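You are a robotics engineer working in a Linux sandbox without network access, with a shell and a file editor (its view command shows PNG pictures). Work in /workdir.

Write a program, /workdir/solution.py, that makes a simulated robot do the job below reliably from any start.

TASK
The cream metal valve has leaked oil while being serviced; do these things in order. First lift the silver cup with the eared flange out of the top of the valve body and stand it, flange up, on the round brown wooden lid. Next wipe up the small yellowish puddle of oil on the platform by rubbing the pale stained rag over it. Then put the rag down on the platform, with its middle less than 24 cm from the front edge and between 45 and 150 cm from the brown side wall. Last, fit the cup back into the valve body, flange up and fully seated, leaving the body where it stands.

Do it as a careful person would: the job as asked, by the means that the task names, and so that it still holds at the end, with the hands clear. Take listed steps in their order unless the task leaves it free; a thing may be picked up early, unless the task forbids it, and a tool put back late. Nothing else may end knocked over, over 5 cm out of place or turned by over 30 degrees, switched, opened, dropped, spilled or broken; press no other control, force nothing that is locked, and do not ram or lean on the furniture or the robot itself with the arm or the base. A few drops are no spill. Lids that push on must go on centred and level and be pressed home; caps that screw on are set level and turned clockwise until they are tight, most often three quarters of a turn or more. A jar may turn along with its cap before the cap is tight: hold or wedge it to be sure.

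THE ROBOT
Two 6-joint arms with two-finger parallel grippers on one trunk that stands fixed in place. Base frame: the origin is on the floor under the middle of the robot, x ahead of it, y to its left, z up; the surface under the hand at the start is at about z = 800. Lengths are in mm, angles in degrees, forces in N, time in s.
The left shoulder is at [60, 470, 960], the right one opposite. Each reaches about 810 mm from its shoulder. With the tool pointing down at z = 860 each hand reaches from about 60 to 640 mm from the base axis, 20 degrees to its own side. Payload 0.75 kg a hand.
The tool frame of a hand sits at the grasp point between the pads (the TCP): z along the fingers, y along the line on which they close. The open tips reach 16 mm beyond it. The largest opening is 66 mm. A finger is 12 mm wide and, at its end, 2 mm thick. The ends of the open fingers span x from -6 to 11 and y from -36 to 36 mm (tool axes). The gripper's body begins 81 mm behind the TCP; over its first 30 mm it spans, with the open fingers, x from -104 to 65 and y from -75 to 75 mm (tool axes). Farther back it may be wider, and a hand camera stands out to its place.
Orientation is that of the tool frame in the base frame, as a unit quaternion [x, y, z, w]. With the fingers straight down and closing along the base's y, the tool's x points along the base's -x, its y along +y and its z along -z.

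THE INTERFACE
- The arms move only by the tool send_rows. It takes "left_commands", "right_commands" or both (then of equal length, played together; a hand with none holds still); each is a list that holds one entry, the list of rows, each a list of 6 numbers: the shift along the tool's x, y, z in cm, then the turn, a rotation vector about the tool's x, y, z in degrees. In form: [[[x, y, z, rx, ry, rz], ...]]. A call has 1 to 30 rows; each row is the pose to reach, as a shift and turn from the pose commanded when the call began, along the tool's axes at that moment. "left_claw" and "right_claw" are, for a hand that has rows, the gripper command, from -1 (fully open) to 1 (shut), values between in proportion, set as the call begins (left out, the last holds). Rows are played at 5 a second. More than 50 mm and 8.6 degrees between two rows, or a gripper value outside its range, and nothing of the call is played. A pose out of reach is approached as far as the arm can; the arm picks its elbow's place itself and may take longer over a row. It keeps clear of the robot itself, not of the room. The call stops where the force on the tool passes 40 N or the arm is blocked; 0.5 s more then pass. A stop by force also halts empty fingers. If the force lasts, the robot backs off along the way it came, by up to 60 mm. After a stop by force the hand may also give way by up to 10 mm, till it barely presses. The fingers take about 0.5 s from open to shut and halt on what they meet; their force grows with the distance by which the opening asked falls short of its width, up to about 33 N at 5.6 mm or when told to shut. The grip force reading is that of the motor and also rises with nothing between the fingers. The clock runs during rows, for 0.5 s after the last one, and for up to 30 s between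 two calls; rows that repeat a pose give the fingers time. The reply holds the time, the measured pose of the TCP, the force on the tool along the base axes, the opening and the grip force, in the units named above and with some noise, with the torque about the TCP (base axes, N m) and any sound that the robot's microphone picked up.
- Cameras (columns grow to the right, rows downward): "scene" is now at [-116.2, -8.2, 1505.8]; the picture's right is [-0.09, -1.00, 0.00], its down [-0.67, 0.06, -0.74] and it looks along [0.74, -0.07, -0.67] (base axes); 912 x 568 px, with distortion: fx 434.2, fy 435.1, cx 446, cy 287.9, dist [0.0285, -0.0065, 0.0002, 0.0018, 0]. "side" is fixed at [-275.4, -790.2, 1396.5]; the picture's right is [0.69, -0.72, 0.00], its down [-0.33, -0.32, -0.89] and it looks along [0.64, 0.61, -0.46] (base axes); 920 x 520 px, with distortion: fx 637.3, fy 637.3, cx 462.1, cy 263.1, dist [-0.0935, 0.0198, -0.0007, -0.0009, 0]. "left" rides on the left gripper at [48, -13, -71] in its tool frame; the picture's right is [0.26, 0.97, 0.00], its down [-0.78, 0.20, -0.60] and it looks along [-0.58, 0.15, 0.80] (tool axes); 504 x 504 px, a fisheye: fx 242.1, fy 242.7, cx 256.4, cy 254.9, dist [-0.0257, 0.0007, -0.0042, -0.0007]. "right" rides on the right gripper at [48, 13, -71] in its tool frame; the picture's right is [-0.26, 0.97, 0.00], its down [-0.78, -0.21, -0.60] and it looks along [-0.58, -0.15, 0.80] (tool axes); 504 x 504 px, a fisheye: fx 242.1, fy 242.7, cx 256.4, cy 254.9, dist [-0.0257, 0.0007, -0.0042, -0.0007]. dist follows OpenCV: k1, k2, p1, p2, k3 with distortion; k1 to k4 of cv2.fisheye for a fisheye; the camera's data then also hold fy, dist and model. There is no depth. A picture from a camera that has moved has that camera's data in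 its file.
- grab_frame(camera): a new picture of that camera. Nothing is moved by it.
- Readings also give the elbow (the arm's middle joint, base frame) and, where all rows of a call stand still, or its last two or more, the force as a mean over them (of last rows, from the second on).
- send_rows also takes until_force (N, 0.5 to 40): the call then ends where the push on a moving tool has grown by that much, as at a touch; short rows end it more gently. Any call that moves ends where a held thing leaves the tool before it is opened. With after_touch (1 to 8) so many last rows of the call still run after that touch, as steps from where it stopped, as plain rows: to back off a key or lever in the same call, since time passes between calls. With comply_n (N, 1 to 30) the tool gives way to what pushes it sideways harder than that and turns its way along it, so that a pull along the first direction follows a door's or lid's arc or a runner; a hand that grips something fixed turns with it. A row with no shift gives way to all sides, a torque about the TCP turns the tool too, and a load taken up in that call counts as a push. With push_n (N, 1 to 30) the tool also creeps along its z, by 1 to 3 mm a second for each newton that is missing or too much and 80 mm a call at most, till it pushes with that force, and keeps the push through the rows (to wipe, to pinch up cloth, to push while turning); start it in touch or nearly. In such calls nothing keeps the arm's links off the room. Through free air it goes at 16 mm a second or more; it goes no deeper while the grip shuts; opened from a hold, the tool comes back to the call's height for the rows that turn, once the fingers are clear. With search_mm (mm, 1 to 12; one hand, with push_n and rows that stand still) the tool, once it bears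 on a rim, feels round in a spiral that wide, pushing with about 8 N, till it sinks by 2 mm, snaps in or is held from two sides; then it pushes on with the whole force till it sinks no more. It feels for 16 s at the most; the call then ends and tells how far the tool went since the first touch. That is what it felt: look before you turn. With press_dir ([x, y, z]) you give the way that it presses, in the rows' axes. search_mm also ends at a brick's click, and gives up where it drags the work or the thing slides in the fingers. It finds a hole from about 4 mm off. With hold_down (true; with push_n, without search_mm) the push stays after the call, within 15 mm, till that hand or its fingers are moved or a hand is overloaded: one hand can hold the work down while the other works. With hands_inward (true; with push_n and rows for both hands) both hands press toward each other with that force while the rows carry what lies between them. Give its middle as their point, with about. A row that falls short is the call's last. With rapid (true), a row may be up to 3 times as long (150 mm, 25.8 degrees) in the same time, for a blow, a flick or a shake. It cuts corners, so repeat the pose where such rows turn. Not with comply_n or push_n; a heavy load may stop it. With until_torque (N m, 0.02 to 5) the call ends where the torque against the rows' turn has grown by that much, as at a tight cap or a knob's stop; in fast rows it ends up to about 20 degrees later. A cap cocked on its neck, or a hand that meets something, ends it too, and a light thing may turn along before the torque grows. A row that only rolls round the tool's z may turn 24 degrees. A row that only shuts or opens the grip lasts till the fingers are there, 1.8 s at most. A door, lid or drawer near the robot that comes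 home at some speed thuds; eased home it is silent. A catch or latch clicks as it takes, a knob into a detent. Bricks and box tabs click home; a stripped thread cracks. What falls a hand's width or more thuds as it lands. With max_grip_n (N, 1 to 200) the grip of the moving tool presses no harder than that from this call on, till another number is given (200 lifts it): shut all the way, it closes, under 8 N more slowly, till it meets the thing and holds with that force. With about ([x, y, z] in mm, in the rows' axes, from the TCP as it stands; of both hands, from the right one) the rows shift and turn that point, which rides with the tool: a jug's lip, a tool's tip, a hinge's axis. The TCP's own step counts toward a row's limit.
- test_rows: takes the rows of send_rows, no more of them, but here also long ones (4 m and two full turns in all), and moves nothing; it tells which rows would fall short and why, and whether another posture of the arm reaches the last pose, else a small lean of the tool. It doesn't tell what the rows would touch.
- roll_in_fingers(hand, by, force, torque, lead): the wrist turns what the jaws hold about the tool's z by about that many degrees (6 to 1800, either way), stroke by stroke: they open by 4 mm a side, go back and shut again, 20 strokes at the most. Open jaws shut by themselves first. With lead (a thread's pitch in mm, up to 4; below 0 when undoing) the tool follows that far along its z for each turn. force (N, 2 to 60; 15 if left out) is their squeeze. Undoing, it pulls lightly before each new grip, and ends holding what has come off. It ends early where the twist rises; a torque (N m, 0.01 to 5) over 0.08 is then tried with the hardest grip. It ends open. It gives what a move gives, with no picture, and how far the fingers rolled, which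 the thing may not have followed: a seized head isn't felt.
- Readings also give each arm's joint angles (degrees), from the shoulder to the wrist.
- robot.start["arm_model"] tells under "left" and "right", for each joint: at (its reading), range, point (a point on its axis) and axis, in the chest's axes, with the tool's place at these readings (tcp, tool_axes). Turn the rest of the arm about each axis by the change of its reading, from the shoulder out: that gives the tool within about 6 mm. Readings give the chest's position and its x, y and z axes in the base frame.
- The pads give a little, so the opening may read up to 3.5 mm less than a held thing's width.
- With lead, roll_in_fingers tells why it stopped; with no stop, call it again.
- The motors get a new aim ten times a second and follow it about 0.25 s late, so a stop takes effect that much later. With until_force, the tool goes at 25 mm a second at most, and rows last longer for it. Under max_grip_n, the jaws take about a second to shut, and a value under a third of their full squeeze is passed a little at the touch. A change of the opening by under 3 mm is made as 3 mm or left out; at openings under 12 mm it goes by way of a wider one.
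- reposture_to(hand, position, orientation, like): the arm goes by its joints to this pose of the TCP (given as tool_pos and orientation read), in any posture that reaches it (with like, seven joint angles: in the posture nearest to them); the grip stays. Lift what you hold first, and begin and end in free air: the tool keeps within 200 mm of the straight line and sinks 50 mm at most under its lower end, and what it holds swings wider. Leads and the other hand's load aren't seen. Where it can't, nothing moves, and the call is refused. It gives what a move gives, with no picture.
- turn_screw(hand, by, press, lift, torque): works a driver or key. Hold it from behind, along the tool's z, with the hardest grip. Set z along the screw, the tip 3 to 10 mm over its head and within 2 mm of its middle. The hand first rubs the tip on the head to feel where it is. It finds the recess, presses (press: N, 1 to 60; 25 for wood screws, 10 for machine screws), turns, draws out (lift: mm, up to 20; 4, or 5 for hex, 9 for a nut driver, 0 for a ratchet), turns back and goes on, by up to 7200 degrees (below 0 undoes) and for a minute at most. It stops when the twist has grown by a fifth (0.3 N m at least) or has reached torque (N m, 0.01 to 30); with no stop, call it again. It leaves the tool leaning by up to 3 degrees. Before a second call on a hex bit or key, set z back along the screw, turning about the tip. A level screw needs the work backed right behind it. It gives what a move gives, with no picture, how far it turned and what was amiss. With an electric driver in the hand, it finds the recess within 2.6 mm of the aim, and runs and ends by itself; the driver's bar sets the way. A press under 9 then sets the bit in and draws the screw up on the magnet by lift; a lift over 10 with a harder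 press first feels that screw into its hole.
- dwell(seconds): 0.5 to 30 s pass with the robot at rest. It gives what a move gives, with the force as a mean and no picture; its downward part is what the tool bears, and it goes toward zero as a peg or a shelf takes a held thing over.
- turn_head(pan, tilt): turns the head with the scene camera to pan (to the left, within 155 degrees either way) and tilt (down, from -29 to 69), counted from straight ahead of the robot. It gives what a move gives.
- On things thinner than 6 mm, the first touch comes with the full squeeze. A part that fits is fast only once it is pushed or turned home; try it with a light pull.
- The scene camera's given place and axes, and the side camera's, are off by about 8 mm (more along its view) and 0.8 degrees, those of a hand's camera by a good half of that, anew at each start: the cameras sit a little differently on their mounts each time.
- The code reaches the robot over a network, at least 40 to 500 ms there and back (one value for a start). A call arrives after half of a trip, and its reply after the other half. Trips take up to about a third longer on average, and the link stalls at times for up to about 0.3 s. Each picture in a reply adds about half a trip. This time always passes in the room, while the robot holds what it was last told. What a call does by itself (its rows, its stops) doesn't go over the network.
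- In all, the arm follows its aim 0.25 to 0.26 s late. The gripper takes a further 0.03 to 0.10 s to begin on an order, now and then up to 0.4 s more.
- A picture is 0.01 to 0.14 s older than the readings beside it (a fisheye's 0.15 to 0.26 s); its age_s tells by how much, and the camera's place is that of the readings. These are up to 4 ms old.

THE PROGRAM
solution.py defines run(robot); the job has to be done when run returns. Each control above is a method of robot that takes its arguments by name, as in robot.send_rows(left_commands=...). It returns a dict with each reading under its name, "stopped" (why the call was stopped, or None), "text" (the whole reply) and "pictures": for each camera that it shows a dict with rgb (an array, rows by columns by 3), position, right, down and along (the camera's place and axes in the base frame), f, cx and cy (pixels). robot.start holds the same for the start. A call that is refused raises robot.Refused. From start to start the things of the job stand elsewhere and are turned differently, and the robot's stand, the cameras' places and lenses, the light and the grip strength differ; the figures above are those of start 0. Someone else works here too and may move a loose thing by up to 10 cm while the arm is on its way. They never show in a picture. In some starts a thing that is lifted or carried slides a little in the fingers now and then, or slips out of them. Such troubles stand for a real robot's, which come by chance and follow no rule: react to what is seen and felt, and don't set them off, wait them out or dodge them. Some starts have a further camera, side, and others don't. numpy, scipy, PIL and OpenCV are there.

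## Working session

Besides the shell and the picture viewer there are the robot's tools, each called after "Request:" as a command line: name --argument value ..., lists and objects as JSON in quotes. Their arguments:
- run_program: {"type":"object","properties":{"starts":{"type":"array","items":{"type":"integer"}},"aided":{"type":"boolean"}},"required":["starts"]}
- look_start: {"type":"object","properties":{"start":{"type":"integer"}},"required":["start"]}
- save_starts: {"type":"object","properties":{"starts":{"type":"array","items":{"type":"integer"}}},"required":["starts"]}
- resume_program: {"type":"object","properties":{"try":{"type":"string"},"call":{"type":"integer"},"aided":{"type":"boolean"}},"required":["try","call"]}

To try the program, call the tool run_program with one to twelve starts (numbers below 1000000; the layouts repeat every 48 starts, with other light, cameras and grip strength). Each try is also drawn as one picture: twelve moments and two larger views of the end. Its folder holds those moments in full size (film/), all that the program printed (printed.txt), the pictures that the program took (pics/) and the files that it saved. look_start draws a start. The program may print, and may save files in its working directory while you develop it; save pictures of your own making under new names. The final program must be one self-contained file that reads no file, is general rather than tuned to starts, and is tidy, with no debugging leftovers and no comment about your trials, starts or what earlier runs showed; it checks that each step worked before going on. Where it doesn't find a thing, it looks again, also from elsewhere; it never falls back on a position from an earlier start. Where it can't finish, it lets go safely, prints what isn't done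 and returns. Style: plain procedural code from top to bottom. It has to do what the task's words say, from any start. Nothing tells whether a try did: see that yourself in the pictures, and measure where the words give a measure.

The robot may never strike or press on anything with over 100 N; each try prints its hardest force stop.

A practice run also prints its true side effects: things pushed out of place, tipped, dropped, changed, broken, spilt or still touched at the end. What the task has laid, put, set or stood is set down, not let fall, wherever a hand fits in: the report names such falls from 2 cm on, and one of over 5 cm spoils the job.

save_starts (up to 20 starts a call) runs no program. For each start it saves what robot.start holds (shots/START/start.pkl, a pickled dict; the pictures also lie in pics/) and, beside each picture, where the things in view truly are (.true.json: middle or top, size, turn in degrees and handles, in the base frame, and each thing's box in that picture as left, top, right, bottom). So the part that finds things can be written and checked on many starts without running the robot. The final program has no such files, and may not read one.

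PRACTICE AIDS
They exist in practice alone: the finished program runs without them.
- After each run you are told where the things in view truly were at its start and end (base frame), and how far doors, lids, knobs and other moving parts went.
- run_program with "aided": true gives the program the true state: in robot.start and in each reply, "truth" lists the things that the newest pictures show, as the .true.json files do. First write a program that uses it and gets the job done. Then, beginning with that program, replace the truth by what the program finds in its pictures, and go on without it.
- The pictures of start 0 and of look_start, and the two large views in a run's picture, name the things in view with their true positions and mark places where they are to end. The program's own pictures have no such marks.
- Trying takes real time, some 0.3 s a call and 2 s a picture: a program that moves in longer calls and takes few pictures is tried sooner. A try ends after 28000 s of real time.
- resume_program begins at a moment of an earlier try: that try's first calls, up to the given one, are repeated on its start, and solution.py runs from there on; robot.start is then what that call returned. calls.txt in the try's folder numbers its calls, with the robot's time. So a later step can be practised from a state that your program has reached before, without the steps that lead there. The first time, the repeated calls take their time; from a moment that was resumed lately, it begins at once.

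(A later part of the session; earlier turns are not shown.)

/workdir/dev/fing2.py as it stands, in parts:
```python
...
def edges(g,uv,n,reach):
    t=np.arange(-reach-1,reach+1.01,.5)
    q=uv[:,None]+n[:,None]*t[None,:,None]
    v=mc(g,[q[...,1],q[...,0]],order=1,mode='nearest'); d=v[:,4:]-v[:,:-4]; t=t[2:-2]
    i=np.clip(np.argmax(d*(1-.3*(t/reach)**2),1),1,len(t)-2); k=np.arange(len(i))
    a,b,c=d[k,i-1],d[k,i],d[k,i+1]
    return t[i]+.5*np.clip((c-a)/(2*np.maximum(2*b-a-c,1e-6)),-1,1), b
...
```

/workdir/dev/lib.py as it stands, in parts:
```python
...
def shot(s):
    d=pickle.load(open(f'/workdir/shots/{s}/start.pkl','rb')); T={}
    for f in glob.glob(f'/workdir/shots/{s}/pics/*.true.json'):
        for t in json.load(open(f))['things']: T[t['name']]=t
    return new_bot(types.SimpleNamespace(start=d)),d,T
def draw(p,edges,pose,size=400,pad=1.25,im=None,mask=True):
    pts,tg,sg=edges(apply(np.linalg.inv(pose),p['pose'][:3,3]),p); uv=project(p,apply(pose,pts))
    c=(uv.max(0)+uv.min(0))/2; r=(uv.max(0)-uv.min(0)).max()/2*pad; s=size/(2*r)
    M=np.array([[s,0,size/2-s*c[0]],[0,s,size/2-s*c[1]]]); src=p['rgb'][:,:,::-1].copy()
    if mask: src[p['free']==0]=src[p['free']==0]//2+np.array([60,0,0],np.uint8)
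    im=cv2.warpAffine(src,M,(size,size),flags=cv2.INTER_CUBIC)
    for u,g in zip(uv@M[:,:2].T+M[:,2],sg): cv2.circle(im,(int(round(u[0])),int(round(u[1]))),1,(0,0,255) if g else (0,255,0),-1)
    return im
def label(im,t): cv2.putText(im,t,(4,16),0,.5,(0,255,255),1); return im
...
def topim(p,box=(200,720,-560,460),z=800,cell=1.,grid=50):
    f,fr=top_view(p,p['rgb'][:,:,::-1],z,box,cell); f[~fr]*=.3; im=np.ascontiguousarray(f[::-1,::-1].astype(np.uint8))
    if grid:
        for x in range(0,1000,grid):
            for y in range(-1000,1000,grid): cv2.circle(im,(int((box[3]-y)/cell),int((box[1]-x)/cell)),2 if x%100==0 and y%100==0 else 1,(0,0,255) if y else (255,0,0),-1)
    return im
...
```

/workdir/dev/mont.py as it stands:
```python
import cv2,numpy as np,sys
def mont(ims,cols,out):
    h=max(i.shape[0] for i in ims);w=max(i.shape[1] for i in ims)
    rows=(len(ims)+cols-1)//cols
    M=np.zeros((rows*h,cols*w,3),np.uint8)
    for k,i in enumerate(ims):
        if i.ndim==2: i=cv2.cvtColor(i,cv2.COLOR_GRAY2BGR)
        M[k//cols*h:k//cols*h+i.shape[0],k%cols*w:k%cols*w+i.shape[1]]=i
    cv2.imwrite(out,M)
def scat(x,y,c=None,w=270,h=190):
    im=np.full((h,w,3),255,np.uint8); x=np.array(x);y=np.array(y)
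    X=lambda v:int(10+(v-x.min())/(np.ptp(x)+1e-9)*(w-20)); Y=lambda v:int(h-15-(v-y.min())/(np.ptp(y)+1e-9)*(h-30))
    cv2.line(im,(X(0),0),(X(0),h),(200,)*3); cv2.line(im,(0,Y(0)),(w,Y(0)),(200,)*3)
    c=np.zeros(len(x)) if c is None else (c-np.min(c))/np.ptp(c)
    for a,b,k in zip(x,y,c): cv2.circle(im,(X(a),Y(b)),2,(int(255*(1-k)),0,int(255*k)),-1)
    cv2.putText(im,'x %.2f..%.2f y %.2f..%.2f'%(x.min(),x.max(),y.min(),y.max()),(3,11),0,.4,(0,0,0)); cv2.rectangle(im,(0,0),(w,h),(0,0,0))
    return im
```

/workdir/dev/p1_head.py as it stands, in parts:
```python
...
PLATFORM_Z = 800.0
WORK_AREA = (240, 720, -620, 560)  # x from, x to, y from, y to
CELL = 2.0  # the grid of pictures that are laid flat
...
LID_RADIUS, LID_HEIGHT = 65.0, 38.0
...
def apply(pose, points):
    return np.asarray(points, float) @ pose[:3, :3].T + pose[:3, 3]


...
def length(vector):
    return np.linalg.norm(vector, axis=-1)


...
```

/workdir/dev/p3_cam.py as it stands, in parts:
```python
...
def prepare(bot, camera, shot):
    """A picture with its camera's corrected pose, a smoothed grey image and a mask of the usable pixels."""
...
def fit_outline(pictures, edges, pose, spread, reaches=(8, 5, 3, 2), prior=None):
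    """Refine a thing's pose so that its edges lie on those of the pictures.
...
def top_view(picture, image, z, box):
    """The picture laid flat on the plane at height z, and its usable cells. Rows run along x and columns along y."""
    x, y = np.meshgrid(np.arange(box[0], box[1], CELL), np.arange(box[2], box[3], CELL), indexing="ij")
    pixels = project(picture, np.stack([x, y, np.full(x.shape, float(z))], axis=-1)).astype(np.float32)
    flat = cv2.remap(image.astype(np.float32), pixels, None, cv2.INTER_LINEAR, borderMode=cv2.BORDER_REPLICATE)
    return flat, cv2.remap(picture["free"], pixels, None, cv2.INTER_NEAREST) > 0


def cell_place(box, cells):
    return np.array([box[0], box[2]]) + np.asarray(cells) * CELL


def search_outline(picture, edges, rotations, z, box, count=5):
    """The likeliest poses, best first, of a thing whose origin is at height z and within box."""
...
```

View /workdir/dev/m.png

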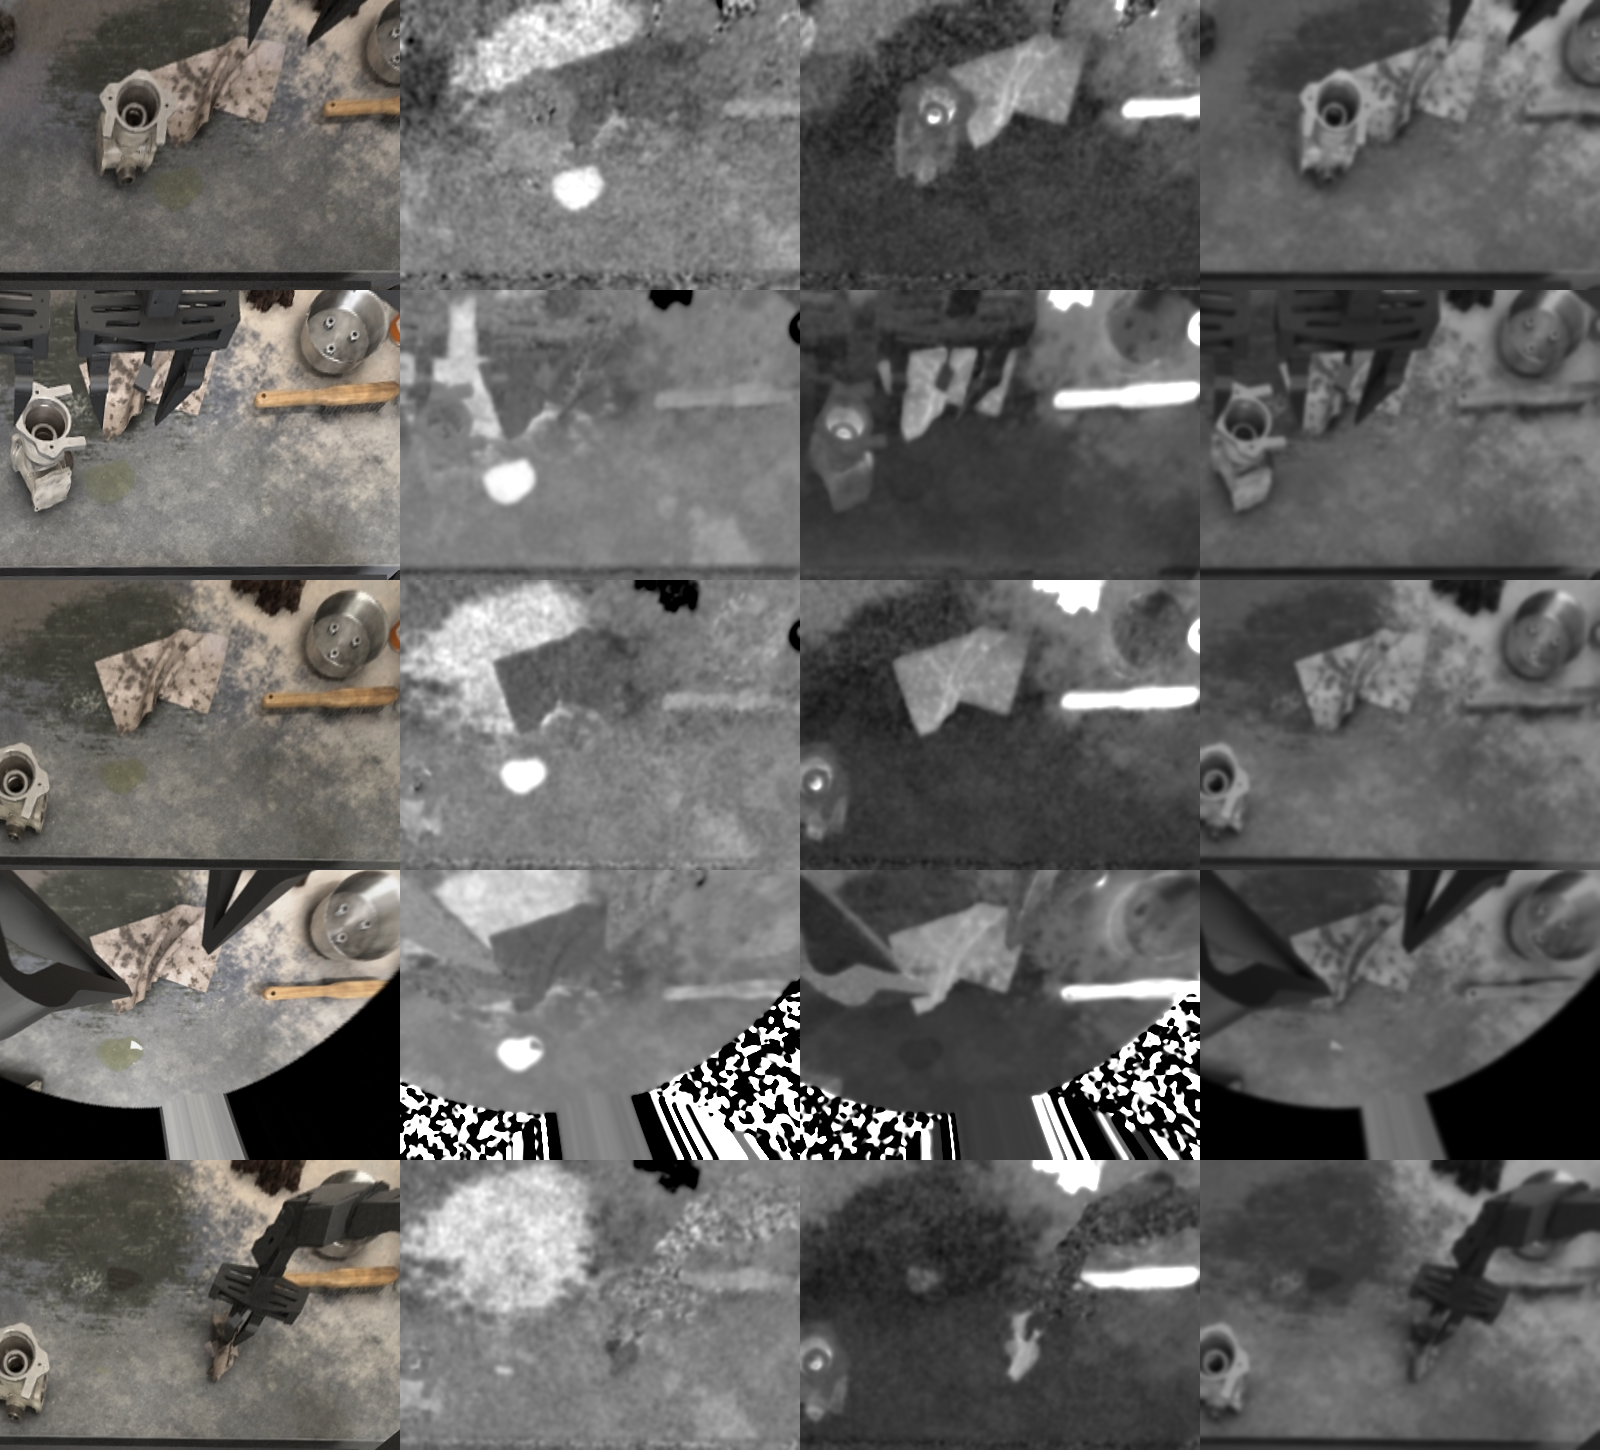

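```bash
cd /workdir/dev; cat > p5_find.py <<'E'
# ---------------------------------------------------------------- finding things in one picture

def box_around(place, half):
    return place[0] - half, place[0] + half, place[1] - half, place[1] + half


def tints(picture, z, box):
    """Top views of how red, how yellow and how bright things are beside the grey platform, and the usable cells."""
    platform, free = top_view(picture, picture["rgb"], PLATFORM_Z, (260, 500, -500, 560))
    flat, usable = top_view(picture, picture["rgb"], z, box)
    grey = np.median(platform[free], axis=0) if free.any() else np.full(3, 120.0)
    red, green, blue = np.moveaxis(ndimage.gaussian_filter(flat, (1.5, 1.5, 0)) / np.maximum(grey, 1.0), -1, 0)
    return (red - green) / np.maximum(green, 0.3), 2 * green - red - blue, green, ndimage.binary_erosion(usable, iterations=2)


def disc_sum(image, radius):
    span = np.arange(-int(radius / CELL), int(radius / CELL) + 1) * CELL
    disc = (np.hypot(*np.meshgrid(span, span)) <= radius).astype(np.float32)
    return cv2.filter2D(image.astype(np.float32), -1, disc * CELL ** 2, borderType=cv2.BORDER_CONSTANT)


def find_lid(picture, box=WORK_AREA):
    """The middle of the lid's top: a disc that is red-brown wherever it shows, with grey around it."""
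    box = np.add(box, [-70, 70, -70, 70])
    redness, _, brightness, free = tints(picture, PLATFORM_Z + LID_HEIGHT - 6.0, box)
    brown = (redness > 0.22) & (brightness < 1.2) & free
    inside, around = disc_sum(brown, LID_RADIUS), disc_sum(brown, LID_RADIUS + 15)
    seen, seen_around = disc_sum(free, LID_RADIUS), disc_sum(free, LID_RADIUS + 15)
    wrong = seen - inside + around - inside
    best = np.unravel_index(np.argmax(inside - wrong), inside.shape)
    if inside[best] < 3500 or wrong[best] > 0.3 * inside[best] or (seen_around - seen)[best] < 1800:
        return None
    return np.array([*cell_place(box, best), PLATFORM_Z + LID_HEIGHT])


def find_puddle(picture, box=WORK_AREA):
    """The middle of the puddle: a small patch that is yellower than all around it."""
    _, yellowness, _, free = tints(picture, PLATFORM_Z, box)
    sums = [disc_sum(np.clip(yellowness, 0, 0.25) * free, radius) for radius in (35, 55, 75)]
    areas = [disc_sum(free, radius) for radius in (55, 75)]
    contrast = sums[0] / (np.pi * 35 ** 2) - (sums[2] - sums[1]) / (areas[1] - areas[0] + 100)
    best = np.unravel_index(np.argmax(contrast), contrast.shape)
    return np.array([*cell_place(box, best), PLATFORM_Z]) if contrast[best] > 0.06 else None


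def find_oil(picture, puddle):
    """The places near the puddle that show oil."""
    box = box_around(puddle, 90)
    redness, yellowness, brightness, free = tints(picture, PLATFORM_Z, box)
    if not free.any():
        return np.zeros((0, 2))
    oil = free & (yellowness > np.percentile(yellowness[free], 30) + 0.085) & (redness < 0.04) & (brightness > 0.6)
    places = cell_place(box, np.argwhere(ndimage.binary_opening(oil)))
    return places[length(places - puddle[:2]) < 80]


def find_rag(picture, box=WORK_AREA):
    """The places that the rag covers: it is pale and pinker than the platform, but less red than wood."""
    redness, yellowness, brightness, free = tints(picture, PLATFORM_Z + 8.0, box)
    wood = ndimage.binary_dilation(ndimage.binary_opening(redness > 0.22, iterations=3), iterations=6)
    pink = (redness - 0.5 * yellowness / np.maximum(brightness, 0.3)) * (free & ~wood)
    score = ndimage.gaussian_filter(np.clip(pink - 0.07, 0, 0.08) * np.clip(brightness, 0, 1.4) ** 2, 20 / CELL)
    seed = np.unravel_index(np.argmax(score), score.shape)
    level = np.percentile(pink[score > 0.8 * score[seed]], 60)
    labels, _ = ndimage.label(ndimage.binary_opening(pink > max(0.08, 0.72 * level), iterations=3))
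    votes = np.bincount(labels.ravel(), (score * (score > 0.6 * score[seed]) * (labels > 0)).ravel())
    cells = np.argwhere(labels == np.argmax(votes))
    return cell_place(box, cells) if votes.max() > 0 and 1500 < len(cells) * CELL ** 2 < 60000 else None


def find_front_edge(picture):
    """The x of the platform's front edge, where the grey top gives way to the dark below it."""
    box = (140, 340, -350, 350)
    _, _, brightness, free = tints(picture, PLATFORM_Z, box)
    rise = np.gradient(np.median(brightness, axis=1))
    return box[0] + CELL * np.argmax(rise) if free.mean() > 0.8 and rise.max() > 0.06 else None


def find_by_outline(picture, edges, poses, box, needed):
    """The best fit of a thing that rests within box as in one of the given (height, rotations)."""
    fits = [fit_outline([picture], edges, guess, [20, 20, 1, 2, 2, 10], (4, 3, 2, 2))
            for z, rotations in poses for guess in search_outline(picture, edges, rotations, z, box)]
    pose, share = max(fits, key=lambda fit: fit[1])
    return pose if share > needed else None


E
cat > t3.py <<'E'
from lib import *
ims=[]
for s in range(36):
    bot,d,T=shot(s); p=prepare(bot,'scene',d['pictures']['scene']); t=time.time()
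    l=find_lid(p); pu=find_puddle(p); r=find_rag(p); rc=np.array(T['wiping rag']['centre'])
    print(s, None if l is None else l[:2]-T['wooden lid']['centre'][:2], None if pu is None else (pu[:2]-[0,rc[1]],len(find_oil(p,pu))*4), None if r is None else (np.round(r.mean(0)-rc[:2]),len(r)*4), find_front_edge(p),'%.1f'%(time.time()-t))
E
python3 t3.py
```

```text
0 [-5. -7.] (array([370.,  84.]), 4532) (array([-18.,   7.]), 29976) 208.0 0.3
1 [-22. -13.] (array([362.,  84.]), 4516) (array([-35.,  14.]), 25884) 200.0 0.3
2 [ -1. -10.] (array([378.,  72.]), 4612) (array([-12.,  -3.]), 28076) 210.0 0.3
3 [-3. 19.] (array([384.,  96.]), 4704) (array([ 40., 679.]), 32912) 214.0 0.3
4 [-4. -6.] (array([376.,  72.]), 4776) (array([ 40., 681.]), 29864) 208.0 0.3
5 [-1. -3.] (array([388.,  72.]), 4712) (array([ 49., 701.]), 26184) 214.0 0.3
6 [-8. 12.] (array([376.,  92.]), 4936) (array([ -48., -268.]), 4384) 206.0 0.3
7 [-10.  -7.] (array([382.,  80.]), 4768) (array([  7., -70.]), 10880) 210.0 0.3
8 [  0. -10.] (array([380.,  72.]), 5772) (array([-1., -9.]), 25804) 214.0 0.3
9 [-1. 17.] (array([388.,  90.]), 5008) (array([ 6., 22.]), 30784) 216.0 0.3
10 [-12. -19.] (array([376.,  54.]), 5880) (array([ -47., -260.]), 1768) 204.0 0.3
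11 [18. -3.] (array([402.,  74.]), 4884) (array([ -25., -252.]), 2396) 232.0 0.3
12 [-18.  -6.] (array([364.,  80.]), 5660) (array([-18.,   5.]), 31864) 198.0 0.3
13 [30.  1.] (array([414.,  72.]), 4768) (array([41., -7.]), 34960) 238.0 0.3
14 [-18.  -5.] (array([364.,  80.]), 4488) (array([ 36., 617.]), 54496) 198.0 0.2
15 [ 5. 13.] (array([386.,  78.]), 4920) (array([7., 3.]), 33704) 214.0 0.3
16 [ 5. 16.] (array([378.,  90.]), 4540) (array([-21.,  30.]), 22020) 212.0 0.3
17 [-12.   2.] (array([372.,  84.]), 4468) (array([ 21., 689.]), 25544) 204.0 0.3
18 [-4. -5.] (array([382.,  74.]), 4536) (array([ -36., -297.]), 5668) 212.0 0.3
19 [ -9. -15.] (array([382.,  70.]), 4800) (array([-2., -4.]), 30232) 206.0 0.3
20 [  6. -15.] (array([382.,  72.]), 4448) (array([ 48., 660.]), 23888) 216.0 0.3
21 [-2. 14.] (array([382.,  96.]), 4588) (array([-0., 19.]), 31924) 212.0 0.3
22 [-9. -7.] (array([376.,  78.]), 4792) (array([-8., -1.]), 31564) 208.0 0.3
23 [-3. -4.] (array([388.,  76.]), 5752) (array([ 4., 28.]), 22112) 220.0 0.3
24 [-6.  7.] (array([382.,  80.]), 4952) (array([5., 4.]), 31596) 210.0 0.3
25 [17. 24.] (array([396., 102.]), 4656) (array([13., 26.]), 32336) 228.0 0.3
26 [4. 2.] (array([386.,  78.]), 4776) (array([-2.,  2.]), 28636) 216.0 0.3
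27 [ -2. -16.] (array([372.,  60.]), 4952) (array([ -9., -21.]), 33040) 206.0 0.3
28 [-10.  -5.] (array([376.,  78.]), 4700) (array([-9.,  4.]), 31900) 206.0 0.3
29 [ 4. -8.] (array([386.,  76.]), 4308) (array([ 54., 624.]), 46688) 218.0 0.3
30 [-5.  5.] (array([384.,  80.]), 4844) (array([ 1., 12.]), 30396) 212.0 0.3
31 [  4. -10.] (array([388.,  76.]), 4580) (array([-9., 31.]), 18344) 220.0 0.3
32 [-2.  2.] (array([382.,  88.]), 4676) (array([-6., 20.]), 28464) 214.0 0.3
33 [-2.  6.] (array([378.,  82.]), 4820) (array([-6., 10.]), 30536) 208.0 0.2
34 [-1. -6.] (array([380.,  74.]), 4768) (array([-1., -3.]), 33524) 212.0 0.3
35 [-6. -7.] (array([378.,  78.]), 4856) (array([-5.,  5.]), 30280) 208.0 0.3
```

```bash
cd /workdir/dev; cat > t3.py <<'E'
from lib import *
for s in range(36):
    bot,d,T=shot(s); p=prepare(bot,'scene',d['pictures']['scene']); rc=np.array(T['wiping rag']['centre']); o=[]
    for off,h in (((-10,40),50),((45,690),50),((-45,-270),30),((120,-190),40)):
        r,y,b,f=tints(p,808,box_around(rc[:2]+off,h)); pk=r-.5*y/np.maximum(b,.3); m=(pk>.06)&(r<.22)&(b>.6)
        o.append(np.array([np.median(r[m]),np.median((y/b)[m]),np.percentile(b[m],75)]) if m.sum()>200 else np.zeros(3))
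    print(s,*[' '.join('%5.2f'%v for v in a)+' |' for a in o])
E
python3 t3.py
```

```text
0  0.09 -0.04  1.51 |  0.15 -0.05  0.84 |  0.07 -0.01  1.57 |  0.07 -0.01  1.89 |
1  0.09 -0.04  1.45 |  0.14 -0.06  0.85 |  0.08 -0.01  1.51 |  0.00  0.00  0.00 |
2  0.09 -0.04  1.41 |  0.14 -0.06  0.84 |  0.12 -0.00  1.51 |  0.07 -0.01  1.73 |
3  0.08 -0.05  1.36 |  0.14 -0.06  0.79 |  0.16  0.00  1.44 |  0.05 -0.02  1.81 |
4  0.09 -0.04  1.38 |  0.14 -0.06  0.82 |  0.16  0.01  1.53 |  0.06 -0.01  1.75 |
5  0.08 -0.04  1.38 |  0.14 -0.05  0.83 |  0.19  0.01  1.46 |  0.06 -0.01  1.79 |
6  0.08 -0.03  1.34 |  0.14 -0.04  0.81 |  0.18  0.02  1.42 |  0.07 -0.02  1.48 |
7  0.08 -0.05  1.51 |  0.15 -0.06  0.82 |  0.14 -0.00  1.41 |  0.06 -0.02  1.80 |
8  0.09 -0.04  1.38 |  0.15 -0.06  0.83 |  0.13  0.01  1.53 |  0.07 -0.01  1.89 |
9  0.09 -0.06  1.40 |  0.14 -0.06  0.79 |  0.15 -0.01  1.48 |  0.06 -0.03  1.93 |
10  0.09 -0.03  1.37 |  0.15 -0.06  0.85 |  0.16  0.01  1.48 |  0.07 -0.00  1.65 |
11  0.09 -0.04  1.41 |  0.14 -0.07  0.82 |  0.17  0.03  1.52 |  0.00  0.00  0.00 |
12  0.09 -0.04  1.47 |  0.15 -0.06  0.82 |  0.11 -0.00  1.61 |  0.00  0.00  0.00 |
13  0.10 -0.04  1.41 |  0.14 -0.06  0.83 |  0.00  0.00  0.00 |  0.06 -0.02  1.66 |
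14  0.08 -0.03  1.39 |  0.14 -0.06  0.82 |  0.15  0.01  1.46 |  0.07 -0.01  1.74 |
15  0.10 -0.05  1.38 |  0.14 -0.06  0.83 |  0.14 -0.00  1.46 |  0.07 -0.02  1.78 |
16  0.09 -0.05  1.37 |  0.15 -0.05  0.79 |  0.14  0.00  1.37 |  0.07 -0.02  1.81 |
17  0.09 -0.04  1.38 |  0.15 -0.04  0.86 |  0.15  0.00  1.41 |  0.07 -0.02  1.85 |
18  0.08 -0.04  1.36 |  0.14 -0.05  0.82 |  0.19  0.01  1.47 |  0.07 -0.01  1.56 |
19  0.09 -0.04  1.44 |  0.15 -0.07  0.86 |  0.16  0.00  1.48 |  0.06 -0.02  1.80 |
20  0.08 -0.04  1.36 |  0.14 -0.04  0.86 |  0.16  0.01  1.40 |  0.06 -0.01  1.75 |
21  0.10 -0.04  1.39 |  0.15 -0.07  0.81 |  0.14 -0.00  1.37 |  0.07 -0.01  1.88 |
22  0.09 -0.05  1.36 |  0.15 -0.06  0.85 |  0.16 -0.00  1.46 |  0.06 -0.02  1.64 |
23  0.09 -0.04  1.34 |  0.15 -0.05  0.83 |  0.00  0.00  0.00 |  0.06 -0.01  1.78 |
24  0.09 -0.05  1.41 |  0.15 -0.07  0.81 |  0.16 -0.01  1.55 |  0.05 -0.03  1.80 |
25  0.09 -0.05  1.30 |  0.14 -0.06  0.76 |  0.18 -0.00  1.34 |  0.06 -0.02  1.66 |
26  0.09 -0.05  1.43 |  0.15 -0.06  0.82 |  0.13 -0.01  1.49 |  0.07 -0.02  1.83 |
27  0.09 -0.04  1.55 |  0.15 -0.06  0.83 |  0.16  0.01  1.56 |  0.06 -0.01  1.82 |
28  0.10 -0.04  1.42 |  0.00  0.00  0.00 |  0.10 -0.00  1.51 |  0.07 -0.02  1.88 |
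29  0.09 -0.03  1.32 |  0.14 -0.05  0.80 |  0.16  0.01  1.38 |  0.07 -0.01  1.71 |
30  0.09 -0.04  1.46 |  0.00  0.00  0.00 |  0.14  0.01  1.51 |  0.00  0.00  0.00 |
31  0.09 -0.04  1.41 |  0.14 -0.05  0.83 |  0.15  0.00  1.49 |  0.06 -0.01  1.86 |
32  0.09 -0.05  1.42 |  0.14 -0.06  0.84 |  0.13 -0.01  1.50 |  0.06 -0.02  1.95 |
33  0.10 -0.04  1.37 |  0.14 -0.06  0.85 |  0.12  0.00  1.49 |  0.00  0.00  0.00 |
34  0.09 -0.05  1.41 |  0.15 -0.06  0.84 |  0.12 -0.01  1.54 |  0.07 -0.01  1.84 |
35  0.09 -0.04  1.36 |  0.15 -0.06  0.88 |  0.13  0.00  1.46 |  0.06 -0.01  1.75 |
```

```bash
cd /workdir/dev; python3 - <<'E'
s=open('p5_find.py').read()
a=s.index('def find_rag'); b=s.index('def find_front_edge')
s=s[:a]+'''def find_rag(picture, box=WORK_AREA, bunched=False):
    """The places that the rag covers. It is pinker than the platform, less red than wood and paler than the waste."""
    redness, yellowness, brightness, free = tints(picture, PLATFORM_Z + 10.0, box)
    wood = ndimage.binary_dilation(ndimage.binary_opening(redness > 0.19, iterations=4), iterations=8)
    pink = ndimage.gaussian_filter(redness - yellowness / np.maximum(brightness, 0.3), 2.0)
    labels, count = ndimage.label(ndimage.binary_opening((pink > 0.1) & free & ~wood, iterations=5))
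    patches = [labels == label for label in range(1, count + 1)]
    least_area, least_brightness = (1200, 0.6) if bunched else (8000, 1.05)
    patches = [patch for patch in patches if least_area < patch.sum() * CELL ** 2 < 60000
               and np.percentile(brightness[patch], 75) > least_brightness]
    return cell_place(box, np.argwhere(max(patches, key=np.sum))) if patches else None


'''+s[b:]
open('p5_find.py','w').write(s)
E
cat > t3.py <<'E'
from lib import *
ims=[]
for s in range(36):
    bot,d,T=shot(s); p=prepare(bot,'scene',d['pictures']['scene']); t=time.time()
    r=find_rag(p); rc=np.array(T['wiping rag']['centre']); box=(380,760,rc[1]-300,rc[1]+200); im=topim(p,box,810,2.,0)
    if r is not None:
        m=np.zeros(im.shape[:2],np.uint8); ij=(([box[1],box[3]]-r)/2).astype(int); ok=(ij>=0).all(1)&(ij<m.shape).all(1); m[tuple(ij[ok].T)]=1; cv2.drawContours(im,cv2.findContours(m,1,1)[0],-1,(0,0,255))
    ims.append(label(im,'%d %s'%(s,None if r is None else np.round(r.mean(0)-rc[:2]))))
mont(ims,6,'m.png')
E
python3 t3.py
```

```text
Traceback (most recent call last):
  File "/workdir/dev/t3.py", line 5, in <module>
    r=find_rag(p); rc=np.array(T['wiping rag']['centre']); box=(380,760,rc[1]-300,rc[1]+200); im=topim(p,box,810,2.,0)
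                                                                                                 ~~~~~^^^^^^^^^^^^^^^^
  File "/workdir/dev/lib.py", line 43, in topim
    f,fr=top_view(p,p['rgb'][:,:,::-1],z,box,cell); f[~fr]*=.3; im=np.ascontiguousarray(f[::-1,::-1].astype(np.uint8))
         ~~~~~~~~^^^^^^^^^^^^^^^^^^^^^^^^^^^^^^^^^
TypeError: top_view() takes 4 positional arguments but 5 were given
```

View /workdir/dev/m.png

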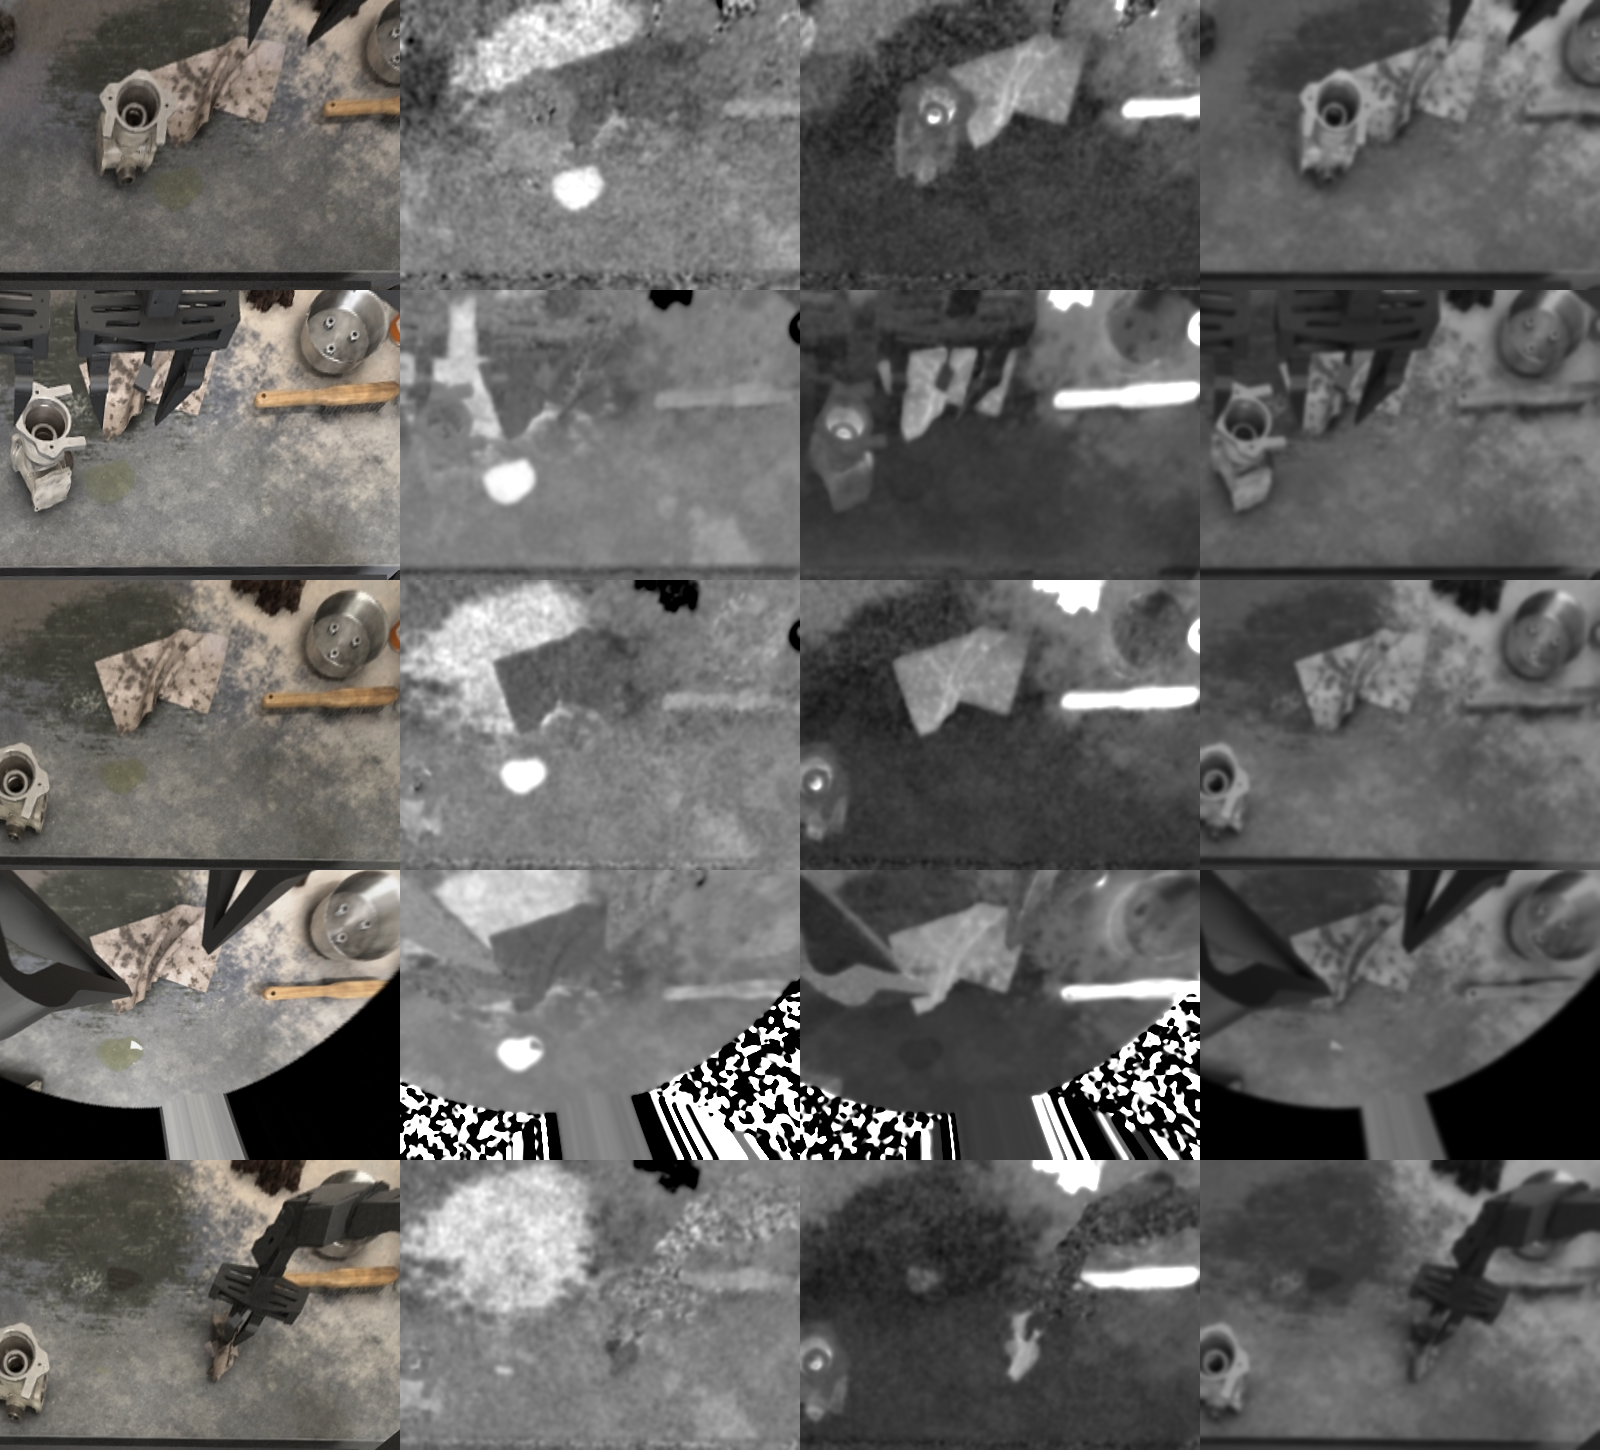

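```bash
cd /workdir/dev; python3 - <<'E'
s=open('lib.py').read()
s=s.replace("    f,fr=top_view(p,p['rgb'][:,:,::-1],z,box,cell);","    global CELL\n    CELL=cell; f,fr=top_view(p,p['rgb'][:,:,::-1],z,box); CELL=2.;")
s=s.replace("pts,tg,sg=edges(apply(np.linalg.inv(pose),p['pose'][:3,3]),p);","pts,tg=edges(apply(np.linalg.inv(pose),p['pose'][:3,3]),p); sg=[1]*len(pts);")
open('lib.py','w').write(s)
E
python3 t3.py
```

```text
(no output)
```

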